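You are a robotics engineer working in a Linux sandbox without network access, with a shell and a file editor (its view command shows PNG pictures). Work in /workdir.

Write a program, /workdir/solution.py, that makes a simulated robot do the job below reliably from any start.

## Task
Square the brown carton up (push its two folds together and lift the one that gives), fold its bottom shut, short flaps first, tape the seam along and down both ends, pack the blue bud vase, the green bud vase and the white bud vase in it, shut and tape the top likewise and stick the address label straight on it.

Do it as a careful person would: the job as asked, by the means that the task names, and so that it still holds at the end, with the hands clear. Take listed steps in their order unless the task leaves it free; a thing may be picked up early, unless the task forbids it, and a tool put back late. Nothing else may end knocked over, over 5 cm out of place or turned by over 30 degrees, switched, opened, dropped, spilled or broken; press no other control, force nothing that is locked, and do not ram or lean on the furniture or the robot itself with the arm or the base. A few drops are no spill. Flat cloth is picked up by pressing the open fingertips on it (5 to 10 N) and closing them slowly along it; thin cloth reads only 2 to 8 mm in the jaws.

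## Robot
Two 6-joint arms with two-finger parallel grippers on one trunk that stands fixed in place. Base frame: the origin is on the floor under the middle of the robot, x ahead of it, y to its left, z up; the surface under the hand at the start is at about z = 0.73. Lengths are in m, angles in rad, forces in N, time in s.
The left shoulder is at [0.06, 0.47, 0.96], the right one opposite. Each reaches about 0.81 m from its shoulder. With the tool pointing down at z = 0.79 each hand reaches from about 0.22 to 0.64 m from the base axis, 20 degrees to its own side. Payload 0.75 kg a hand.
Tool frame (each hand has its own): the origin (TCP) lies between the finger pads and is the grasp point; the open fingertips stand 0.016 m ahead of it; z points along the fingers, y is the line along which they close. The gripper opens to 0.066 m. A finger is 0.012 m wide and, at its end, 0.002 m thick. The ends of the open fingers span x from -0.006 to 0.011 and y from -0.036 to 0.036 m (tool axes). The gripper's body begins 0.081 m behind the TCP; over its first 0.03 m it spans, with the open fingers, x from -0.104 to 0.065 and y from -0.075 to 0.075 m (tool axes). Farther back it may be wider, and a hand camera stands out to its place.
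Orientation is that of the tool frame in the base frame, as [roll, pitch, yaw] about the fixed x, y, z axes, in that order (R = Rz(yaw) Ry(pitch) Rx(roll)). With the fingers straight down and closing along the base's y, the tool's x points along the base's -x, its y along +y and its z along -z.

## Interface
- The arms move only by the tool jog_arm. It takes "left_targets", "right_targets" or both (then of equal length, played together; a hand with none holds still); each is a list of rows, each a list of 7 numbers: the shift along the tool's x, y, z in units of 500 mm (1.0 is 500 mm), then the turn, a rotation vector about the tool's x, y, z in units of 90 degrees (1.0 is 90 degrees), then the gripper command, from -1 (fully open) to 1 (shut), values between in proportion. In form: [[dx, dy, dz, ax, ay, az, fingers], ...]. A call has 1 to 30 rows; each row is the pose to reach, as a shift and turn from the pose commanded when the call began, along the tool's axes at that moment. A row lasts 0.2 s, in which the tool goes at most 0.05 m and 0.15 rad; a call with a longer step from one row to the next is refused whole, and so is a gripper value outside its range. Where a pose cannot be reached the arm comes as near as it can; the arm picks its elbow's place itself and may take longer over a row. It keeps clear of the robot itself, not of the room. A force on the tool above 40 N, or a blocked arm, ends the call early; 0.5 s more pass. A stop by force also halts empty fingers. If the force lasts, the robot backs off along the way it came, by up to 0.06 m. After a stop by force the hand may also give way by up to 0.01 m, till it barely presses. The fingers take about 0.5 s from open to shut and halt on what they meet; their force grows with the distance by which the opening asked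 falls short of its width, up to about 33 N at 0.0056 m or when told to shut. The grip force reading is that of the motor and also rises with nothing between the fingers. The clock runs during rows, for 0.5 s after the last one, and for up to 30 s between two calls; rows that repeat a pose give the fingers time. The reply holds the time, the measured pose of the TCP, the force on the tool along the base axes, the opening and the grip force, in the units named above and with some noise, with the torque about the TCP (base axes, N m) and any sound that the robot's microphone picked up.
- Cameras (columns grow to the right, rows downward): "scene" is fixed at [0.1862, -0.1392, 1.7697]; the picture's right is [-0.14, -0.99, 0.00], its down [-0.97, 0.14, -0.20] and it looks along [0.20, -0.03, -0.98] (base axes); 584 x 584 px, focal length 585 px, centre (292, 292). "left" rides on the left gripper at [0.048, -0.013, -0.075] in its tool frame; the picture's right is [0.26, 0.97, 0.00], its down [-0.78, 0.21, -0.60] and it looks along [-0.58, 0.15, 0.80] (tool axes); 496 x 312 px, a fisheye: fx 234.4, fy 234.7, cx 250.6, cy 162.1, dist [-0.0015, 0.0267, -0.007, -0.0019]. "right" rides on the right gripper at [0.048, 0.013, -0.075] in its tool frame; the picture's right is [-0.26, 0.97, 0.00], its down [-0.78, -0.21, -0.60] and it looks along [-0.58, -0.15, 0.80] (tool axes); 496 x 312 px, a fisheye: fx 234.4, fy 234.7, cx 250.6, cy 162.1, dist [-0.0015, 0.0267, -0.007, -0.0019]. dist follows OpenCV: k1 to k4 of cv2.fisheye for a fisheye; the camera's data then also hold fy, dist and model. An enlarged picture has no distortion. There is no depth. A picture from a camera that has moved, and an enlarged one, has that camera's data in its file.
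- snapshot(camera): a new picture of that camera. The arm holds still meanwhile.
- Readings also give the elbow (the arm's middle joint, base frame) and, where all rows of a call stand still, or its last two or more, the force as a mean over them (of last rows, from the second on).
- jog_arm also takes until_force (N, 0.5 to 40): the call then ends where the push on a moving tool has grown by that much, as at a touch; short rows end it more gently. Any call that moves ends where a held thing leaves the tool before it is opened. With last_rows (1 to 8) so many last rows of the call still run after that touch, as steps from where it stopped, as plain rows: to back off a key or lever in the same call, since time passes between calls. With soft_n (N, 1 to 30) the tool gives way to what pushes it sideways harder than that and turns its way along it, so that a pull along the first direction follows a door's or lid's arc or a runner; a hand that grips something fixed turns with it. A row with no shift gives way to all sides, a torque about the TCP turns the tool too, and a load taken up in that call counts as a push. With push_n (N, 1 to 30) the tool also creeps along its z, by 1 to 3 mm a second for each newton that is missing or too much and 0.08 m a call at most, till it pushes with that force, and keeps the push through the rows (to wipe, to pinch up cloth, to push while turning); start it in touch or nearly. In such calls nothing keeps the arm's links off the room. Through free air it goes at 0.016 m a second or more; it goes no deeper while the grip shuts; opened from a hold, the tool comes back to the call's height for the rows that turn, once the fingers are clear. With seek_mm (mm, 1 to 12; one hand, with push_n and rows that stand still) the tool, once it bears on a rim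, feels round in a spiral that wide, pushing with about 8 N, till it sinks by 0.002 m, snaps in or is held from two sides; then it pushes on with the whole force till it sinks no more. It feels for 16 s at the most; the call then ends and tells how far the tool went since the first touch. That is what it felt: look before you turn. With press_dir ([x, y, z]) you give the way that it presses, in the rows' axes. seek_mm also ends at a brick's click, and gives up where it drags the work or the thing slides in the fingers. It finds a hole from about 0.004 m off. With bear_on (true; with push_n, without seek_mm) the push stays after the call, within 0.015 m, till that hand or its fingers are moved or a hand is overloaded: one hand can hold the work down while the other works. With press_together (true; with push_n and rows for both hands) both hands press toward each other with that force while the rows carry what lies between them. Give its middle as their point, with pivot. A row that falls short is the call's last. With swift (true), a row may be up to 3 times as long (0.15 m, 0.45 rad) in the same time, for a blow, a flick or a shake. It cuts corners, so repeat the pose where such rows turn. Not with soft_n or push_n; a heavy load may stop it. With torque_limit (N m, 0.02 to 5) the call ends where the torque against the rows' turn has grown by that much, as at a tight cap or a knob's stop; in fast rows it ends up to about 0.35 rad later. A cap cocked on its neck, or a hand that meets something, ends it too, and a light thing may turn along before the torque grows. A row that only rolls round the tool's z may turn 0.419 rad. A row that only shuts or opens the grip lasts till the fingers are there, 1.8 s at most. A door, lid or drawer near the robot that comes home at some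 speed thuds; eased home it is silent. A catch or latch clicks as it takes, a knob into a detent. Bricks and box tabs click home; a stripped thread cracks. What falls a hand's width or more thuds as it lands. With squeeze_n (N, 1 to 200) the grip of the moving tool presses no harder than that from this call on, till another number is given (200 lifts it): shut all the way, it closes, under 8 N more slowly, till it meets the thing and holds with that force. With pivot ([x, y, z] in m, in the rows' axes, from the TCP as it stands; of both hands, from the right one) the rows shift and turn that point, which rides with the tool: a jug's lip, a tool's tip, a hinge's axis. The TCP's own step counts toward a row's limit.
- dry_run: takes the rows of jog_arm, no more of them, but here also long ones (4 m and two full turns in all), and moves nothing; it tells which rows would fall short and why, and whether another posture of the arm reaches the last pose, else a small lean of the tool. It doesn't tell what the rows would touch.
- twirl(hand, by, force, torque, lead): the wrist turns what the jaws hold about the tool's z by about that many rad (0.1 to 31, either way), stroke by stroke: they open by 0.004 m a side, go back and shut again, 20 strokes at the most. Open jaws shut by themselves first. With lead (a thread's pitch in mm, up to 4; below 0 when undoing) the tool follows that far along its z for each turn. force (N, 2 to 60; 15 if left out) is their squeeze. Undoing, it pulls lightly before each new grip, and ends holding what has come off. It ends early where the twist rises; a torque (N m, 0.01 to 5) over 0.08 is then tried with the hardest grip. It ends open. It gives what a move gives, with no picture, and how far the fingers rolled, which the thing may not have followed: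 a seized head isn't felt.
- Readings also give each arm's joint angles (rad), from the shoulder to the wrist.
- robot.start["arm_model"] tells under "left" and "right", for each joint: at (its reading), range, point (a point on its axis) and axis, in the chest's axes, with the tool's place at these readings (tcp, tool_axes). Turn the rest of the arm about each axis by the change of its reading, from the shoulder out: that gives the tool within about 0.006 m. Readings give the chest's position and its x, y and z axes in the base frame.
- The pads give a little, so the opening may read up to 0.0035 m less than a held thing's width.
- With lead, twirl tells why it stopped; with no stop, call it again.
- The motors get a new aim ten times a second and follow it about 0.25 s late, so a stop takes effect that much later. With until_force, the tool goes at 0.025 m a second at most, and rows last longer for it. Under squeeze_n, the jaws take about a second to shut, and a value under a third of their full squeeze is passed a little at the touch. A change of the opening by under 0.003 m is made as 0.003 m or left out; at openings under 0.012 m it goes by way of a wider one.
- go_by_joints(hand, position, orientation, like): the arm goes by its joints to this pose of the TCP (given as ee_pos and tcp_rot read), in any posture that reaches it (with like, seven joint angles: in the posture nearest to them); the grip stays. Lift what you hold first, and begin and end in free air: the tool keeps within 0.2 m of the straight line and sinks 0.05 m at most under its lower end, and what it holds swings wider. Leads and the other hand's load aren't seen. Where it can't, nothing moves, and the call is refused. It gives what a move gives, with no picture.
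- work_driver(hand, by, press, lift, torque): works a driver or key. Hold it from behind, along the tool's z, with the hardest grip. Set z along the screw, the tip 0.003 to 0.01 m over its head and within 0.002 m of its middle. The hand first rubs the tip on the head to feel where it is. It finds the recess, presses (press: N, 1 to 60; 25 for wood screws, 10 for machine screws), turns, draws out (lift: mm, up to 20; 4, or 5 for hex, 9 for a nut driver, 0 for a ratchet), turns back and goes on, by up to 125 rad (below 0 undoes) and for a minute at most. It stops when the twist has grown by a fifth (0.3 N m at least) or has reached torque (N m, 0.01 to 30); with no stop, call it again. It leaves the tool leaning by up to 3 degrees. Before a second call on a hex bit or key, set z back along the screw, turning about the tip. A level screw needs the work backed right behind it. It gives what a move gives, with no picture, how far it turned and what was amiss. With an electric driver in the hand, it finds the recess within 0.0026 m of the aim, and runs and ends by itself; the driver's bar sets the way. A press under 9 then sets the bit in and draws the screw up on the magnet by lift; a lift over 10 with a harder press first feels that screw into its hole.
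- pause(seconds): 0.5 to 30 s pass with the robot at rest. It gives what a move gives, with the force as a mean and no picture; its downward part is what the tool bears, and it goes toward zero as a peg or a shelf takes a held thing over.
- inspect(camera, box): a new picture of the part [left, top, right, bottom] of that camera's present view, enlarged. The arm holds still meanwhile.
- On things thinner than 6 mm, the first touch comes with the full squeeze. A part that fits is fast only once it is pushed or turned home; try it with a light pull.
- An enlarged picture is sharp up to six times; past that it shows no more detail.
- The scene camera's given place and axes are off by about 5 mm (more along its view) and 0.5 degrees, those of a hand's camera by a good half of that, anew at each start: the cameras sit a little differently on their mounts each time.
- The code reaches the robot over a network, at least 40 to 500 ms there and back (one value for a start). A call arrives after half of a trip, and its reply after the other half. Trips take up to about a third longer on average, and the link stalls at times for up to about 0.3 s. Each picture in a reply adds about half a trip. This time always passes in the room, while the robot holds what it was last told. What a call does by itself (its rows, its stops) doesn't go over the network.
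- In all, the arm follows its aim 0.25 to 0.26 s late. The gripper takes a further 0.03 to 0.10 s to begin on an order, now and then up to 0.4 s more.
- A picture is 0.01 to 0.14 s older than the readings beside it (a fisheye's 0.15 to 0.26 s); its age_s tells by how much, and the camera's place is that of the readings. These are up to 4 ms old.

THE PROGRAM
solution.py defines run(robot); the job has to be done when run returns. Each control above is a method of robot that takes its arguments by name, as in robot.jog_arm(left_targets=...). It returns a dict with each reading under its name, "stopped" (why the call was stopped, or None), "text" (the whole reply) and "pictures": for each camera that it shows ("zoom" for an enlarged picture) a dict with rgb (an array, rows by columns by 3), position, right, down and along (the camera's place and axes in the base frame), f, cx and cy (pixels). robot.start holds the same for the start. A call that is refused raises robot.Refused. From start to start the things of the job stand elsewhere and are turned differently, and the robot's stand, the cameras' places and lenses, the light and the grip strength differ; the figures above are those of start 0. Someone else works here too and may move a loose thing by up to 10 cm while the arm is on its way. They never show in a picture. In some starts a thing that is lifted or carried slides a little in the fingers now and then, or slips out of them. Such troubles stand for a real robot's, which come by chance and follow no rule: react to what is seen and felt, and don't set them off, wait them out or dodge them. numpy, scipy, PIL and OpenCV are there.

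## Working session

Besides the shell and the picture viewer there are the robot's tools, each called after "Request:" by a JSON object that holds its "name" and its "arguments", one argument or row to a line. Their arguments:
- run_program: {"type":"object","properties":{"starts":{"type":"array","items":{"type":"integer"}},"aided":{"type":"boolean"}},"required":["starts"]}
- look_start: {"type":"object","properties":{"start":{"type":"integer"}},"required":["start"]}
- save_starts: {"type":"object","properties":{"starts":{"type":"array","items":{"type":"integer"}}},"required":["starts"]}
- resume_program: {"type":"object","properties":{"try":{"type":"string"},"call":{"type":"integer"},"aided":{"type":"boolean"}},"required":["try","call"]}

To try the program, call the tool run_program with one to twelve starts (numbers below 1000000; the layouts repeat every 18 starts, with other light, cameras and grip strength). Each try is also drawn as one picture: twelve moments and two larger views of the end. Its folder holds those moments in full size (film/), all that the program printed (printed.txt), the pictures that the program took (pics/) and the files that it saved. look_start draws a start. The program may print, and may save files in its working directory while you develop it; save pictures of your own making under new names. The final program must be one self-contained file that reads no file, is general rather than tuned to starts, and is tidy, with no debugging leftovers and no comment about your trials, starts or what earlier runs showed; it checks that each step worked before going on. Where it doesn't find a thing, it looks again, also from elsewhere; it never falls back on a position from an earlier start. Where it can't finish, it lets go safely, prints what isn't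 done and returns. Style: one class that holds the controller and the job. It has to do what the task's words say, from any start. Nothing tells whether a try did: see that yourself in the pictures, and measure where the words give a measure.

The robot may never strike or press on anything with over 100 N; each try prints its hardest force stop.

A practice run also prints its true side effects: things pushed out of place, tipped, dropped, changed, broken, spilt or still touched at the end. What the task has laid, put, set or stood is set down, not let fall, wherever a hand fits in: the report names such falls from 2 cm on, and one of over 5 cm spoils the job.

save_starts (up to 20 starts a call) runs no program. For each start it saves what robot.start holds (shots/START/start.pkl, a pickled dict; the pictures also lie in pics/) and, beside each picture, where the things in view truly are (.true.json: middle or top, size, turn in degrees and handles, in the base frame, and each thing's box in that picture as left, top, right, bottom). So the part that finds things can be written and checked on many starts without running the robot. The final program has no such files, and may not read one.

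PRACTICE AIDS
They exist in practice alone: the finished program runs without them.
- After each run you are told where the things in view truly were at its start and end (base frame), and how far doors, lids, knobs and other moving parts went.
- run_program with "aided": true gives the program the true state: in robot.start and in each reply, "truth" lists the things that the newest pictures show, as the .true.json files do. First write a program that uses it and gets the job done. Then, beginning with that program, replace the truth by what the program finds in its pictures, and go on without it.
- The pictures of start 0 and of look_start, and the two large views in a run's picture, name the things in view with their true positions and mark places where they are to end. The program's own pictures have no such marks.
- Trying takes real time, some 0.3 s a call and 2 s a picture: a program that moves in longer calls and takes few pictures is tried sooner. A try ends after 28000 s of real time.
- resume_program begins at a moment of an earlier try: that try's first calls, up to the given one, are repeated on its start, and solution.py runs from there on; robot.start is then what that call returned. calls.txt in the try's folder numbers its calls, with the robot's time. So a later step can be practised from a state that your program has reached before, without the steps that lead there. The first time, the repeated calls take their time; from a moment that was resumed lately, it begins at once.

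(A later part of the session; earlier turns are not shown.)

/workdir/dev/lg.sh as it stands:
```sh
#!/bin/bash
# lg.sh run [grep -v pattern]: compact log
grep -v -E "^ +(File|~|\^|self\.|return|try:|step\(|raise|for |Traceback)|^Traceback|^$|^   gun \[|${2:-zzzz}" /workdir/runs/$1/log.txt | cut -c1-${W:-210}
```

Request:
{"name": "run_program", "arguments": {
  "starts": [4024,4025,4026,4027,4028,4029],
  "aided": false
}}

```text
start 4024: the program ran to its end; ended at 1716 s after 1229 calls; force stops 0; side effects: none; picture: runs/123_start4024/film.png
truly, at the start (base frame, m): brown carton middle [0.365, -0.179, 0.732], turned -77.0 degrees; bud vase middle [0.392, 0.193, 0.777], turned -6.0 degrees; brown carton inside top [0.324, -0.188, 0.798], turned -77.0 degrees; bud vase middle [0.295, 0.196, 0.777], turned -6.0 degrees; bud vase middle [0.34, 0.112, 0.777], turned -6.0 degrees; address label middle [0.503, 0.055, 0.805], turned -90.0 degrees; brown carton left wall middle [0.358, -0.145, 0.738], turned to 2.0 degrees (shut 90.0, open 0.0); brown carton left bottom flap middle [0.282, -0.162, 0.738], turned to 0.0 degrees (shut 90.0, open 0.0); brown carton left top flap middle [0.433, -0.128, 0.738], turned to 0.0 degrees (shut 90.0, open 0.0); brown carton front bottom flap middle [0.286, -0.197, 0.732], turned to 0.0 degrees (shut 90.0, open 0.0); brown carton front top flap middle [0.445, -0.161, 0.732], turned to 0.0 degrees (shut 90.0, open 0.0); vase board middle [0.339, 0.156, 0.736], turned 174.0 degrees; brown carton back wall middle [0.394, -0.306, 0.74], turned to 178.0 degrees (shut 90.0, open 0.0); label feeder middle [0.535, 0.055, 0.767], turned -90.0 degrees; brown carton back bottom flap middle [0.314, -0.324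, 0.74], turned to 0.0 degrees (shut 90.0, open 0.0); brown carton back top flap middle [0.473, -0.288, 0.74], turned to 0.0 degrees (shut 90.0, open 0.0)
truly, at the end (base frame, m): brown carton middle [0.441, -0.118, 0.78], turned -39.0 degrees; address label middle [0.424, -0.147, 0.83], turned -128.0 degrees; brown carton back top flap middle [0.379, -0.198, 0.828], turned to 89.8 degrees (shut 90.0, open 0.0); brown carton left top flap middle [0.346, -0.128, 0.824], turned to 90.0 degrees (shut 90.0, open 0.0); brown carton back wall middle [0.358, -0.224, 0.78], turned to 91.0 degrees (shut 90.0, open 0.0); brown carton left wall middle [0.32, -0.107, 0.78], turned to 89.0 degrees (shut 90.0, open 0.0); brown carton front top flap middle [0.42, -0.144, 0.828], turned to 90.4 degrees (shut 90.0, open 0.0); vase board middle [0.344, 0.196, 0.736], turned 174.0 degrees; brown carton right top flap middle [0.453, -0.214, 0.824], turned to 90.1 degrees (shut 90.0, open 0.0); brown carton right wall middle [0.479, -0.235, 0.78], turned to 89.0 degrees (shut 90.0, open 0.0); red tape gun middle [0.412, -0.512, 0.759], turned 14.0 degrees
truly, parts that move: brown carton left wall turns from 90 (shut) to 0 (open) degrees: 2 at the start, 2 to 135 on the way, 89 at the end; brown carton left bottom flap turns from 90 (shut) to 0 (open) degrees: 0 at the start, 0 to 141.4 on the way, 89.6 at the end; brown carton left top flap turns from 90 (shut) to 0 (open) degrees: 0 at the start, 0 to 138.5 on the way, 90 at the end; brown carton front bottom flap turns from 90 (shut) to 0 (open) degrees: 0 at the start, -22.9 to 90.6 on the way, 90 at the end; brown carton front top flap turns from 90 (shut) to 0 (open) degrees: 0 at the start, -26.6 to 90.4 on the way, 90.4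 at the end; brown carton back wall turns from 90 (shut) to 0 (open) degrees: 178 at the start, 45 to 178 on the way, 91 at the end; brown carton back bottom flap turns from 90 (shut) to 0 (open) degrees: 0 at the start, -29.9 to 90.7 on the way, 90 at the end; brown carton back top flap turns from 90 (shut) to 0 (open) degrees: 0 at the start, -22.1 to 90.4 on the way, 89.8 at the end
TROUBLE 5 call 461 <run_path>.Trouble: the tape does not cover the seam and both ends
TROUBLE 10 call 793 <run_path>.Trouble: the left hand has lost its hold
TROUBLE 10 call 834 <run_path>.Trouble: the white vase has been moved
end 1716.1 calls 1225 real 1093 step 14 MB 246

start 4025: the program ran to its end; ended at 679 s after 416 calls; force stops 0; side effects: none; picture: runs/123_start4025/film.png
truly, at the start (base frame, m): brown carton middle [0.388, -0.334, 0.732], turned -63.0 degrees; bud vase middle [0.373, 0.011, 0.777], turned -93.0 degrees; brown carton inside top [0.351, -0.353, 0.798], turned -63.0 degrees; bud vase middle [0.371, 0.107, 0.777], turned -93.0 degrees; bud vase middle [0.29, 0.058, 0.777], turned -93.0 degrees; address label middle [0.477, -0.06, 0.805], turned -80.0 degrees; vase board middle [0.333, 0.061, 0.736], turned 87.0 degrees; label feeder middle [0.508, -0.054, 0.767], turned -80.0 degrees; brown carton left wall middle [0.372, -0.303, 0.738], turned to 2.0 degrees (shut 90.0, open 0.0); brown carton left bottom flap middle [0.303, -0.338, 0.738], turned to 0.0 degrees (shut 90.0, open 0.0); brown carton front bottom flap middle [0.316, -0.371, 0.732], turned to 0.0 degrees (shut 90.0, open 0.0); brown carton left top flap middle [0.441, -0.267, 0.738], turned to 0.0 degrees (shut 90.0, open 0.0); brown carton front top flap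 middle [0.46, -0.297, 0.732], turned to 0.0 degrees (shut 90.0, open 0.0); brown carton back wall middle [0.448, -0.449, 0.74], turned to 178.0 degrees (shut 90.0, open 0.0); brown carton back bottom flap middle [0.375, -0.487, 0.74], turned to 0.0 degrees (shut 90.0, open 0.0); brown carton back top flap middle [0.52, -0.412, 0.74], turned to 0.0 degrees (shut 90.0, open 0.0)
truly, at the end (base frame, m): brown carton middle [0.277, -0.215, 0.844], turned -4.0 degrees; bud vase middle [0.375, 0.051, 0.777], turned -94.0 degrees; brown carton inside top [0.281, -0.149, 0.886], turned -4.0 degrees; bud vase middle [0.373, 0.147, 0.777], turned -94.0 degrees; bud vase middle [0.292, 0.099, 0.777], turned -94.0 degrees; address label middle [0.477, -0.059, 0.805], turned -80.0 degrees; brown carton front bottom flap middle [0.276, -0.22, 0.925], turned to -8.6 degrees (shut 90.0, open 0.0); brown carton left bottom flap middle [0.209, -0.15, 0.921], turned to 0.7 degrees (shut 90.0, open 0.0); brown carton left wall middle [0.209, -0.149, 0.844], turned to 63.2 degrees (shut 90.0, open 0.0); brown carton back bottom flap middle [0.344, -0.09, 0.924], turned to -17.3 degrees (shut 90.0, open 0.0); brown carton left top flap middle [0.212, -0.151, 0.767], turned to 6.4 degrees (shut 90.0, open 0.0); brown carton front top flap middle [0.277, -0.216, 0.763], turned to -0.9 degrees (shut 90.0, open 0.0); brown carton right bottom flap middle [0.406, -0.163, 0.921], turned to 10.4 degrees (shut 90.0, open 0.0); brown carton back wall middle [0.343, -0.1, 0.844], turned to 116.8 degrees (shut 90.0, open 0.0); brown carton right wall middle [0.411, -0.165, 0.844], turned to 63.2 degrees (shut 90.0, open 0.0); brown carton back top flap middle [0.343, -0.1, 0.763], turned to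 1.2 degrees (shut 90.0, open 0.0)
truly, parts that move: brown carton left wall turns from 90 (shut) to 0 (open) degrees: 2 at the start, 2 to 135 on the way, 63.2 at the end; brown carton left bottom flap turns from 90 (shut) to 0 (open) degrees: 0 at the start, -0.4 to 13.7 on the way, 0.7 at the end; brown carton front bottom flap turns from 90 (shut) to 0 (open) degrees: 0 at the start, -21.2 to 1.2 on the way, -8.6 at the end; brown carton left top flap turns from 90 (shut) to 0 (open) degrees: 0 at the start, 0 to 21.2 on the way, 6.4 at the end; brown carton front top flap turns from 90 (shut) to 0 (open) degrees: 0 at the start, -4.9 to 1.9 on the way, -0.9 at the end; brown carton back wall turns from 90 (shut) to 0 (open) degrees: 178 at the start, 45 to 178 on the way, 116.8 at the end; brown carton back bottom flap turns from 90 (shut) to 0 (open) degrees: 0 at the start, -36.9 to 0 on the way, -17.3 at the end; brown carton back top flap turns from 90 (shut) to 0 (open) degrees: 0 at the start, -14.3 to 1.8 on the way, 1.2 at the end
TROUBLE 4 call 277 <run_path>.Trouble: the left arm cannot reach the work
TROUBLE 4 call 333 <run_path>.Trouble: the carton has been moved
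TROUBLE 4 call 392 <run_path>.Trouble: the carton has been moved
TROUBLE 4 call 412 <run_path>.Trouble: the standing carton was not found
end 678.9 calls 416 real 408 step 4 MB 246

start 4026: the program ran to its end; ended at 1113 s after 622 calls; force stops 0; side effects: none; picture: runs/123_start4026/film.png
truly, at the start (base frame, m): brown carton middle [0.361, -0.284, 0.732], turned -46.0 degrees; bud vase middle [0.359, -0.016, 0.777], turned -98.0 degrees; brown carton inside top [0.331, -0.313, 0.798], turned -46.0 degrees; bud vase middle [0.364, 0.08, 0.777], turned -98.0 degrees; bud vase middle [0.28, 0.038, 0.777], turned -98.0 degrees; address label middle [0.491, -0.092, 0.805], turned -92.0 degrees; vase board middle [0.323, 0.038, 0.736], turned 82.0 degrees; brown carton back bottom flap middle [0.392, -0.434, 0.74], turned to 0.0 degrees (shut 90.0, open 0.0); brown carton front bottom flap middle [0.302, -0.34, 0.732], turned to 0.1 degrees (shut 90.0, open 0.0); brown carton back wall middle [0.451, -0.378, 0.74], turned to 178.0 degrees (shut 90.0, open 0.0); brown carton left bottom flap middle [0.281, -0.312, 0.738], turned to 0.0 degrees (shut 90.0, open 0.0); brown carton left wall middle [0.337, -0.259, 0.738], turned to 2.0 degrees (shut 90.0, open 0.0); label feeder middle [0.523, -0.093, 0.767], turned -92.0 degrees; brown carton back top flap middle [0.51, -0.322, 0.74], turned to -0.2 degrees (shut 90.0, open 0.0); brown carton front top flap middle [0.42, -0.228, 0.732], turned to 0.0 degrees (shut 90.0, open 0.0); brown carton left top flap middle [0.393, -0.205, 0.738], turned to 0.0 degrees (shut 90.0, open 0.0)
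truly, at the end (base frame, m): brown carton middle [0.395, -0.211, 0.905], turned -35.0 degrees; bud vase middle [0.364, 0.025, 0.777], turned -100.0 degrees; brown carton inside top [0.438, -0.15, 0.88], turned -35.0 degrees; bud vase middle [0.373, 0.121, 0.777], turned -100.0 degrees; bud vase middle [0.287, 0.083, 0.777], turned -100.0 degrees; address label middle [0.491, -0.092, 0.805], turned -92.0 degrees; brown carton front top flap middle [0.359, -0.262, 0.853], turned to 1.3 degrees (shut 90.0, open 0.0); brown carton left top flap middle [0.302, -0.168, 0.804], turned to -0.0 degrees (shut 90.0, open 0.0); brown carton left wall middle [0.336, -0.119, 0.853], turned to 88.9 degrees (shut 90.0, open 0.0); brown carton left bottom flap middle [0.383, -0.11, 0.881], turned to 89.9 degrees (shut 90.0, open 0.0); brown carton front bottom flap middle [0.428, -0.163, 0.909], turned to 90.2 degrees (shut 90.0, open 0.0); brown carton back bottom flap middle [0.454, -0.13, 0.857], turned to 90.3 degrees (shut 90.0, open 0.0); vase board middle [0.33, 0.081, 0.736], turned 80.0 degrees; brown carton back top flap middle [0.408, -0.196, 0.751], turned to 2.4 degrees (shut 90.0, open 0.0); brown carton right bottom flap middle [0.496, -0.188, 0.88], turned to 90.5 degrees (shut 90.0, open 0.0); brown carton back wall middle [0.445, -0.143, 0.801], turned to 91.1 degrees (shut 90.0, open 0.0)
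truly, parts that move: brown carton back bottom flap turns from 90 (shut) to 0 (open) degrees: 0 at the start, -34.9 to 90.4 on the way, 90.3 at the end; brown carton front bottom flap turns from 90 (shut) to 0 (open) degrees: 0.1 at the start, -15 to 90.4 on the way, 90.2 at the end; brown carton back wall turns from 90 (shut) to 0 (open) degrees: 178 at the start, 45 to 178 on the way, 91.1 at the end; brown carton left bottom flap turns from 90 (shut) to 0 (open) degrees: 0 at the start, 0 to 138.4 on the way, 89.9 at the end; brown carton left wall turns from 90 (shut) to 0 (open) degrees: 2 at the start, 2 to 135 on the way, 88.9 at the end; brown carton back top flap turns from 90 (shut) to 0 (open) degrees: -0.2 at the start, -0.2 to 4.2 on the way, 2.4 at the end; brown carton front top flap turns from 90 (shut) to 0 (open) degrees: 0 at the start, 0 to 1.6 on the way, 1.3 at the end; brown carton left top flap turns from 90 (shut) to 0 (open) degrees: 0 at the start, 0 to 0 on the way, -0 at the end
TROUBLE 6 call 534 <run_path>.Trouble: the lying carton was not found
TROUBLE 6 call 562 <run_path>.Trouble: the carton was not found
TROUBLE 6 call 590 <run_path>.Trouble: the carton was not found
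TROUBLE 6 call 618 <run_path>.Trouble: the carton was not found
end 1112.0 calls 622 real 666 step 6 MB 246

start 4027: the program ran to its end; ended at 1807 s after 1078 calls; force stops 0; side effects: none; picture: runs/123_start4027/film.png
truly, at the start (base frame, m): brown carton middle [0.443, -0.182, 0.732], turned -98.0 degrees; bud vase middle [0.311, 0.107, 0.777], turned 106.0 degrees; brown carton inside top [0.401, -0.176, 0.798], turned -98.0 degrees; bud vase middle [0.346, 0.017, 0.777], turned 106.0 degrees; bud vase middle [0.406, 0.09, 0.777], turned 106.0 degrees; address label middle [0.527, 0.005, 0.805], turned -84.0 degrees; vase board middle [0.366, 0.073, 0.736], turned -74.0 degrees; brown carton back wall middle [0.425, -0.311, 0.74], turned to 178.0 degrees (shut 90.0, open 0.0); brown carton back bottom flap middle [0.345, -0.3, 0.74], turned to 0.0 degrees (shut 90.0, open 0.0); brown carton back top flap middle [0.506, -0.321, 0.74], turned to 0.0 degrees (shut 90.0, open 0.0); brown carton front bottom flap middle [0.362, -0.171, 0.732], turned to 0.0 degrees (shut 90.0, open 0.0); label feeder middle [0.559, 0.008, 0.767], turned -84.0 degrees; brown carton left wall middle [0.447, -0.147, 0.738], turned to 2.0 degrees (shut 90.0, open 0.0); brown carton left bottom flap middle [0.371, -0.137, 0.738], turned to 0.0 degrees (shut 90.0, open 0.0); brown carton front top flap middle [0.523, -0.193, 0.732], turned to 0.0 degrees (shut 90.0, open 0.0); brown carton left top flap middle [0.524, -0.157, 0.738], turned to 0.0 degrees (shut 90.0, open 0.0)
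truly, at the end (base frame, m): brown carton middle [0.441, -0.116, 0.78], turned -41.0 degrees; address label middle [0.419, -0.144, 0.83], turned -130.0 degrees; brown carton back top flap middle [0.376, -0.193, 0.828], turned to 89.8 degrees (shut 90.0, open 0.0); brown carton left top flap middle [0.346, -0.122, 0.824], turned to 90.0 degrees (shut 90.0, open 0.0); brown carton back wall middle [0.354, -0.218, 0.78], turned to 90.9 degrees (shut 90.0, open 0.0); brown carton left wall middle [0.32, -0.1, 0.78], turned to 89.1 degrees (shut 90.0, open 0.0); brown carton front top flap middle [0.419, -0.141, 0.828], turned to 90.4 degrees (shut 90.0, open 0.0); brown carton right top flap middle [0.449, -0.212, 0.824], turned to 90.0 degrees (shut 90.0, open 0.0); vase board middle [0.355, 0.112, 0.736], turned -74.0 degrees; brown carton right wall middle [0.474, -0.234, 0.78], turned to 89.1 degrees (shut 90.0, open 0.0)
truly, parts that move: brown carton back wall turns from 90 (shut) to 0 (open) degrees: 178 at the start, 45 to 178 on the way, 90.9 at the end; brown carton back bottom flap turns from 90 (shut) to 0 (open) degrees: 0 at the start, -28.9 to 90.4 on the way, 90 at the end; brown carton back top flap turns from 90 (shut) to 0 (open) degrees: 0 at the start, -22.3 to 90.4 on the way, 89.8 at the end; brown carton front bottom flap turns from 90 (shut) to 0 (open) degrees: 0 at the start, -23.2 to 90.4 on the way, 90 at the end; brown carton left wall turns from 90 (shut) to 0 (open) degrees: 2 at the start, 2 to 135 on the way, 89.1 at the end; brown carton left bottom flap turns from 90 (shut) to 0 (open) degrees: 0 at the start, 0 to 139.3 on the way, 89.7 at the end; brown carton front top flap turns from 90 (shut) to 0 (open) degrees: 0 at the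 start, -23.6 to 90.4 on the way, 90.4 at the end; brown carton left top flap turns from 90 (shut) to 0 (open) degrees: 0 at the start, 0 to 139.1 on the way, 90 at the end
TROUBLE 10 call 689 <run_path>.Trouble: the white vase has been moved
end 1806.1 calls 1076 real 1091 step 14 MB 246

start 4028: the program ran to its end; ended at 1703 s after 1020 calls; force stops 0; side effects: none; picture: runs/123_start4028/film.png
truly, at the start (base frame, m): bud vase middle [0.329, 0.086, 0.777], turned 81.0 degrees; brown carton inside top [0.441, -0.211, 0.798], turned -85.0 degrees; bud vase middle [0.323, -0.01, 0.777], turned 81.0 degrees; bud vase middle [0.408, 0.031, 0.777], turned 81.0 degrees; address label middle [0.535, 0.09, 0.805], turned -59.0 degrees; brown carton left bottom flap middle [0.403, -0.179, 0.738], turned to 0.0 degrees (shut 90.0, open 0.0); brown carton front bottom flap middle [0.402, -0.214, 0.732], turned to 0.0 degrees (shut 90.0, open 0.0); brown carton back bottom flap middle [0.413, -0.343, 0.74], turned to 0.0 degrees (shut 90.0, open 0.0); brown carton left wall middle [0.48, -0.172, 0.738], turned to 2.0 degrees (shut 90.0, open 0.0); brown carton back wall middle [0.494, -0.337, 0.74], turned to 178.0 degrees (shut 90.0, open 0.0); brown carton left top flap middle [0.557, -0.166, 0.738], turned to 0.0 degrees (shut 90.0, open 0.0); brown carton front top flap middle [0.564, -0.201, 0.732], turned to 0.0 degrees (shut 90.0, open 0.0); vase board middle [0.365, 0.032, 0.736], turned -99.0 degrees; brown carton back top flap middle [0.575, -0.33, 0.74], turned to 0.0 degrees (shut 90.0, open 0.0); red tape gun middle [0.435, -0.504, 0.759], turned -9.0 degrees; label feeder middle [0.562, 0.107, 0.767], turned -59.0 degrees
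truly, at the end (base frame, m): brown carton middle [0.447, -0.116, 0.78], turned -40.0 degrees; address label middle [0.418, -0.145, 0.83], turned -128.0 degrees; brown carton back top flap middle [0.383, -0.194, 0.828], turned to 90.0 degrees (shut 90.0, open 0.0); brown carton left top flap middle [0.352, -0.123, 0.824], turned to 90.0 degrees (shut 90.0, open 0.0); brown carton back wall middle [0.362, -0.219, 0.78], turned to 90.7 degrees (shut 90.0, open 0.0); brown carton left wall middle [0.326, -0.102, 0.78], turned to 89.3 degrees (shut 90.0, open 0.0); brown carton front top flap middle [0.426, -0.141, 0.828], turned to 90.4 degrees (shut 90.0, open 0.0); brown carton right top flap middle [0.457, -0.212, 0.824], turned to 90.0 degrees (shut 90.0, open 0.0); vase board middle [0.371, 0.073, 0.736], turned -100.0 degrees; brown carton right wall middle [0.483, -0.233, 0.78], turned to 89.3 degrees (shut 90.0, open 0.0)
truly, parts that move: brown carton left bottom flap turns from 90 (shut) to 0 (open) degrees: 0 at the start, 0 to 139.3 on the way, 89.7 at the end; brown carton front bottom flap turns from 90 (shut) to 0 (open) degrees: 0 at the start, -18.7 to 90.4 on the way, 90 at the end; brown carton back bottom flap turns from 90 (shut) to 0 (open) degrees: 0 at the start, -30.2 to 90.4 on the way, 90 at the end; brown carton left wall turns from 90 (shut) to 0 (open) degrees: 2 at the start, 2 to 135 on the way, 89.3 at the end; brown carton back wall turns from 90 (shut) to 0 (open) degrees: 178 at the start, 45 to 178 on the way, 90.7 at the end; brown carton left top flap turns from 90 (shut) to 0 (open) degrees: 0 at the start, 0 to 138.4 on the way, 90 at the end; brown carton front top flap turns from 90 (shut) to 0 (open) degrees: 0 at the start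, -24.9 to 90.4 on the way, 90.4 at the end; brown carton back top flap turns from 90 (shut) to 0 (open) degrees: 0 at the start, -24.9 to 90.4 on the way, 90 at the end
end 1702.6 calls 1018 real 1015 step 14 MB 247

start 4029: the program ran to its end; ended at 1699 s after 1186 calls; force stops 4, the hardest at 43 N; side effects: none; picture: runs/123_start4029/film.png
truly, at the start (base frame, m): brown carton middle [0.435, -0.218, 0.732], turned -91.0 degrees; bud vase middle [0.379, 0.144, 0.777], turned 8.0 degrees; brown carton inside top [0.393, -0.217, 0.798], turned -91.0 degrees; bud vase middle [0.285, 0.123, 0.777], turned 8.0 degrees; bud vase middle [0.348, 0.053, 0.777], turned 8.0 degrees; address label middle [0.496, 0.048, 0.805], turned -96.0 degrees; brown carton left bottom flap middle [0.358, -0.181, 0.738], turned to 0.0 degrees (shut 90.0, open 0.0); vase board middle [0.337, 0.095, 0.736], turned -172.0 degrees; brown carton front bottom flap middle [0.354, -0.216, 0.732], turned to 0.0 degrees (shut 90.0, open 0.0); brown carton left wall middle [0.436, -0.182, 0.738], turned to 2.0 degrees (shut 90.0, open 0.0); label feeder middle [0.528, 0.045, 0.767], turned -96.0 degrees; brown carton back bottom flap middle [0.352, -0.346, 0.74], turned to 0.0 degrees (shut 90.0, open 0.0); brown carton left top flap middle [0.513, -0.183, 0.738], turned to 0.0 degrees (shut 90.0, open 0.0); brown carton back wall middle [0.433, -0.347, 0.74], turned to 178.0 degrees (shut 90.0, open 0.0); brown carton front top flap middle [0.516, -0.219, 0.732], turned to 0.0 degrees (shut 90.0, open 0.0); brown carton back top flap middle [0.515, -0.348, 0.74], turned to 0.0 degrees (shut 90.0, open 0.0)
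truly, at the end (base frame, m): brown carton middle [0.444, -0.107, 0.78], turned -41.0 degrees; address label middle [0.422, -0.138, 0.83], turned -130.0 degrees; brown carton back top flap middle [0.38, -0.184, 0.828], turned to 90.0 degrees (shut 90.0, open 0.0); brown carton left top flap middle [0.349, -0.113, 0.824], turned to 90.0 degrees (shut 90.0, open 0.0); brown carton back wall middle [0.358, -0.209, 0.78], turned to 90.5 degrees (shut 90.0, open 0.0); brown carton left wall middle [0.324, -0.091, 0.78], turned to 89.5 degrees (shut 90.0, open 0.0); vase board middle [0.335, 0.134, 0.736], turned -173.0 degrees; brown carton front top flap middle [0.423, -0.132, 0.828], turned to 90.4 degrees (shut 90.0, open 0.0); brown carton right top flap middle [0.453, -0.203, 0.824], turned to 90.0 degrees (shut 90.0, open 0.0); brown carton right wall middle [0.478, -0.224, 0.78], turned to 89.5 degrees (shut 90.0, open 0.0)
truly, parts that move: brown carton left bottom flap turns from 90 (shut) to 0 (open) degrees: 0 at the start, 0 to 140 on the way, 89.7 at the end; brown carton front bottom flap turns from 90 (shut) to 0 (open) degrees: 0 at the start, -20.5 to 90.4 on the way, 90 at the end; brown carton left wall turns from 90 (shut) to 0 (open) degrees: 2 at the start, 2 to 135 on the way, 89.5 at the end; brown carton back bottom flap turns from 90 (shut) to 0 (open) degrees: 0 at the start, -32.9 to 90.4 on the way, 90 at the end; brown carton left top flap turns from 90 (shut) to 0 (open) degrees: 0 at the start, 0 to 138 on the way, 90 at the end; brown carton back wall turns from 90 (shut) to 0 (open) degrees: 178 at the start, 45 to 178 on the way, 90.5 at the end; brown carton front top flap turns from 90 (shut) to 0 (open) degrees: 0 at the start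, -30.9 to 90.4 on the way, 90.4 at the end; brown carton back top flap turns from 90 (shut) to 0 (open) degrees: 0 at the start, -22.6 to 90.4 on the way, 90 at the end
TROUBLE 1 call 154 at 43 N (the readings are from after the stop); the commanded pose is now the measured one
TROUBLE 1 call 213 at 41 N (the readings are from after the stop); the commanded pose is now the measured one
end 1699.4 calls 1182 real 1070 step 14 MB 246
```

```bash
cd /workdir; W=190 dev/lg.sh 123_start4025 | sed -n '1,75p'
```

```text
MARK m0 call 1 t 1.1
STEP 0 looking round
   watch []
 [98] after:  
MARK m1 call 73 t 100.1
STEP 1 squaring the carton
   watch [0.0, 0.0, 0.0, 0.0, 0.0]
   room 0.006021708287160146 (0, 58, 0) 0.010889749956061167
   slid [0.002 0.03 ] -0.1345786118420978
   slid [0.003 0.041] -0.3899040606405224
   margin -1.0 0.010988462214804063
   lies [ 0.025  0.146 -0.142] 0.9924812030075187
   dragged [ 414.176 -395.585  -62.976] [ 364. -288.  -78.] [1.774 1.503 0.655]
   margin 0.010210923775639136 0.010988462214804063
   lies [ 0.22  -0.371 -0.024] 1.0
   touch [-0.102  0.     0.002] [ 0.228 -0.001  0.009]
   36 [-0.103  0.     0.   ] [ 0.2   -0.002  0.082] 0.3137722628481161
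   tube [ 0.324 -0.245] [-99.288  93.391] 0.7955271565495208
 [282] after:  
MARK m2 call 165 t 284.5
STEP 2 standing the carton
   watch [0.97, 1.0, 0.92, 0.01, 0.0]
   site [ 0.39  -0.21   2.513] 0.009981602741973624
   hold (-90, 0, 38)
   lies [-0.068 -1.37   0.169] 0.8135593220338984
   pinch 0.0036
   box [ 0.389 -0.207] [144.003  86.95   -0.316  -1.432   0.945 -10.63 ] [] 0.7726465364120781
 [327] after:  
MARK m3 call 197 t 329.0
STEP 3 spreading the bottom flaps
   watch [0.0, 0.0, 0.0, 0.03, 0.0]
   box [ 0.388 -0.207] [144.051  86.971  -0.272  -1.201   0.893 -10.846] [] 0.7545126353790613
   still [ 7.678 -5.24 ] [-0.555  1.095 -8.017 -0.001  7.718  0.102] 0.5273972602739726
  spread l [ 0.427 -0.114  0.933] e[-7 -3 -2] F[  6 -29   0] r [ 0.31  -0.278  0.936] e[0 0 2] F[16 13  3]
   box [ 0.381 -0.213] [139.004  91.02    0.144  -8.888   0.603 -16.604] [] 0.7192982456140351
 [385] after:  
MARK m4 call 238 t 386.8
STEP 4 folding the short bottom flaps
   watch [0.0, 0.0, 0.0, 0.0, 0.0]
   box [ 0.381 -0.213] [138.939  90.908   0.276  -8.913   0.641 -16.881] [] 0.705989110707804
   still [ 0.198 -0.684] [ 0.033  0.574 -1.035  0.121  0.435 -0.177] 0.7364016736401674
   box [ 0.361 -0.233] [164.143  69.755   0.725  -8.043   1.265 -16.625] [] 0.778672032193159
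Trouble with folding the short bottom flaps: the left arm cannot reach the work.
TROUBLE 4 call 277 <run_path>.Trouble: the left arm cannot reach the work
    frame = self.bring({side: WORK_POSES[side][side == 'left'] for side in SIDES})
<run_path>.Trouble: the left arm cannot reach the work
   l [0.165 0.245 0.985] e[-1  1 -1] F[ 3 -8  0] r [ 0.169 -0.254  0.985] e[ 1 -1  0] F[-5 -9 -3]
 [439] trouble:  
  things []
   watch [0.0, 0.0, 0.0, 0.01, 0.0]
   box [ 0.361 -0.233] [164.135  69.737   0.384  -8.328   1.521 -16.709] [0.78, 0.09, 0.08, 0.18, 0.05] 0.7861507128309573
   tow right [1, -90, 0] 0.02
   pinch 0.0023
   box [ 0.381 -0.207] [143.773  77.171   2.229  -8.423   0.456 -17.116] [0.8, 0.12, 0.11, 0.14, 0.13] 0.8065764023210832
   still [ 0.128 -0.623] [ 0.19   0.056 -2.78   0.315  0.373  0.161] 0.7105263157894737
  short l [ 0.327 -0.182  0.909] e[-9 -8 27] F[-5 -3 20] r [ 0.432 -0.246  0.883] e[ 4 -5  0] F[ 6 -1  9]
  tuck l [ 0.327 -0.181  0.908] e[-8 -7 25] F[-5  4 19] r [ 0.456 -0.259  0.861] e[ 3 -3  6] F[10  0 24]
   still [-5.486  5.236] [-0.334 -0.171  0.    -1.101  0.     0.21 ] 0.030973451327433628
Trouble with folding the short bottom flaps: the carton has been moved.
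TROUBLE 4 call 333 <run_path>.Trouble: the carton has been moved
<run_path>.Trouble: the carton has been moved
   l [ 0.257 -0.08   0.974] e[ 1 -1 -2] F[  3 -17  -2] r [ 0.452 -0.254  0.948] e[1 1 5] F[ 3  1 -5]
 [541] trouble:  
  things []
   watch [0.1, 0.0, 0.0, 0.07, 0.0]
   box [ 0.296 -0.101] [172.536  76.634  -1.304  -8.355   7.647 -15.992] [0.56, 0.19, 0.17, 0.09, 0.13] 0.5582417582417583
   tow right [1, -90, 0] 0.02
   pinch 0.0023
   box [ 0.391 -0.216] [143.78   74.45   -0.198  -8.751  10.755 -16.601] [0.79, 0.31, 0.23, 0.09, 0.06] 0.7996070726915521
   still [ 0.091 -0.543] [ 0.113  0.034 -0.891  0.168  0.006  0.061] 0.762962962962963
  short l [ 0.34  -0.191  0.911] e[-5 -7 28] F[-1 -8 20] r [ 0.44  -0.255  0.883] e[ 3 -5  1] F[ 3 -2  7]
  tuck l [ 0.34  -0.191  0.908] e[-5 -7 25] F[-3  2 18] r [ 0.465 -0.27   0.862] e[ 3 -4  6] F[ 8  0 27]
   still [ 11.651 -10.686] [-0.412 -0.391  0.45  -1.817  0.    -3.533] 0.036458333333333336
Trouble with folding the short bottom flaps: the carton has been moved.
TROUBLE 4 call 392 <run_path>.Trouble: the carton has been moved
```

View /workdir/runs/123_start4025/film.png

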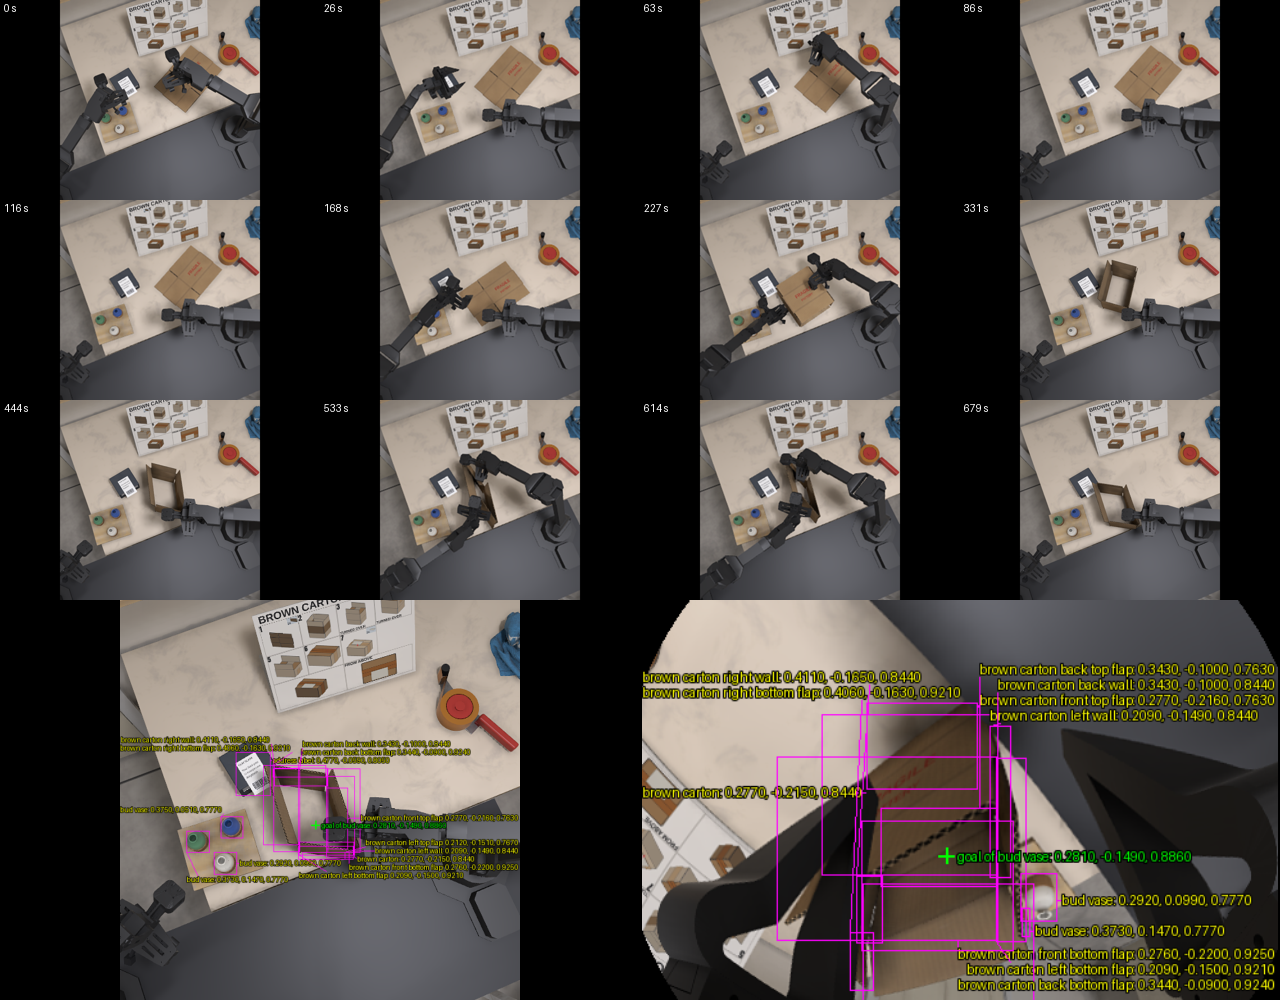

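```bash
cd /workdir; W=170 dev/lg.sh 123_start4026 | grep -v "^   watch\|^ \[" | sed -n '1,48p'
```

```text
MARK m0 call 1 t 1.2
STEP 0 looking round
MARK m1 call 83 t 129.2
STEP 1 squaring the carton
   room 0.008069186674240397 (0, 58, 0) 0.013051866011075804
   slid [0.005 0.029] -1.0247808657241049
   slid [0.008 0.043] -1.0467600064675038
   margin -1.0 0.013429486770088176
   lies [-0.167  0.174 -0.141] 1.0
   dragged [ 408.505 -328.236  -46.469] [ 346. -312.  -84.] [ 0.834 -1.077  5.956]
   margin -0.004091232383098303 0.013429486770088176
   lies [ 0.13   0.517 -0.225] 1.0
   dragged [ 346.834 -313.077  -78.044] [ 346. -312.  -84.] [ 1.078 -0.594  1.859]
   margin 0.011253633490121035 0.013429486770088176
   lies [ 0.313  0.335 -0.097] 0.9946524064171123
   touch [-0.101  0.     0.003] [ 0.229 -0.002  0.007]
   36 [-0.102  0.     0.001] [ 0.202 -0.001  0.082] 0.3151808565378829
   tube [ 0.337 -0.252] [-81.321  92.104] 0.8314606741573034
MARK m2 call 208 t 395.4
STEP 2 standing the carton
   site [ 0.39  -0.22   2.513] 0.00998160274197383
   hold (-90, 0, 38)
   lies [ 1.911 -0.789 -0.011] 0.9870967741935484
   pinch 0.0034
   box [ 0.391 -0.218] [143.146  90.5     0.536  -2.991   2.286  -7.778] [] 0.9195402298850575
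MARK m3 call 240 t 445.6
STEP 3 spreading the bottom flaps
   box [ 0.391 -0.218] [143.138  90.536   0.775  -2.86    2.29   -8.015] [] 0.9220532319391636
   still [0.227 0.195] [ 0.187 -0.394 -2.519 -0.34  -0.09   0.064] 0.9855072463768116
  spread l [ 0.424 -0.119  0.934] e[-5 -3  0] F[  7 -28   1] r [ 0.306 -0.282  0.937] e[1 1 3] F[17 13  3]
   box [ 0.385 -0.224] [143.551  91.059   0.518  -3.692   2.351 -13.621] [] 0.9108159392789373
MARK m4 call 281 t 511.3
STEP 4 folding the short bottom flaps
   box [ 0.385 -0.224] [143.515  91.131   0.536  -3.794   2.33  -13.461] [] 0.9080459770114943
   still [-0.804 -0.182] [ 0.313 -0.85  -1.646  0.659 -0.606 -0.625] 0.89272030651341
  short l [ 0.335 -0.189  0.88 ] e[-3  1 -3] F[ 1 -6  7] r [ 0.432 -0.26   0.882] e[ 2 -2 -1] F[5 2 9]
  tuck l [ 0.336 -0.187  0.872] e[ -2   3 -10] F[0 4 5] r [ 0.452 -0.274  0.849] e[-3  0 -6] F[3 2 8]
   still [-7.75   8.129] [-0.111 -2.335 -4.917 -0.706  6.253  0.857] 0.9050632911392406
  tuck l [ 0.259 -0.095  0.976] e[0 1 0] F[ 2 -9 -3] r [ 0.306 -0.165  0.852] e[-2 -1 -4] F[ 1  3 10]
   box [ 0.372 -0.209] [142.931  88.262  91.853  -3.805  92.545 -18.101] [] 0.8649706457925636
MARK m5 call 339 t 647.1
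STEP 5 shutting and taping the bottom
   box [ 0.371 -0.209] [142.902  88.218  92.08   -2.938  95.728 -18.163] [] 0.9046653144016227
   still [0.17  0.607] [ 0.276  0.28  -0.124 -0.683  1.404  5.555] 0.9565217391304348
   box [ 0.388 -0.226] [147.379  87.488  92.733  -3.772  98.906 -17.774] [] 0.8866799204771372
   still [ 0.04  -0.058] [ 0.412 -0.636  0.015  0.428  1.01   4.589] 0.8958333333333334
  long l [ 0.377 -0.2    0.899] e[-3  1  2] F[-5  8 11] r [ 0.365 -0.232  0.899] e[ 3 -3  3] F[ 3  1 17]
  two l [ 0.355 -0.205  0.899] e[-2  3  2] F[ 12 -20   8] r [ 0.364 -0.232  0.9  ] e[ 2 -2  3] F[ 0  0 18]
```

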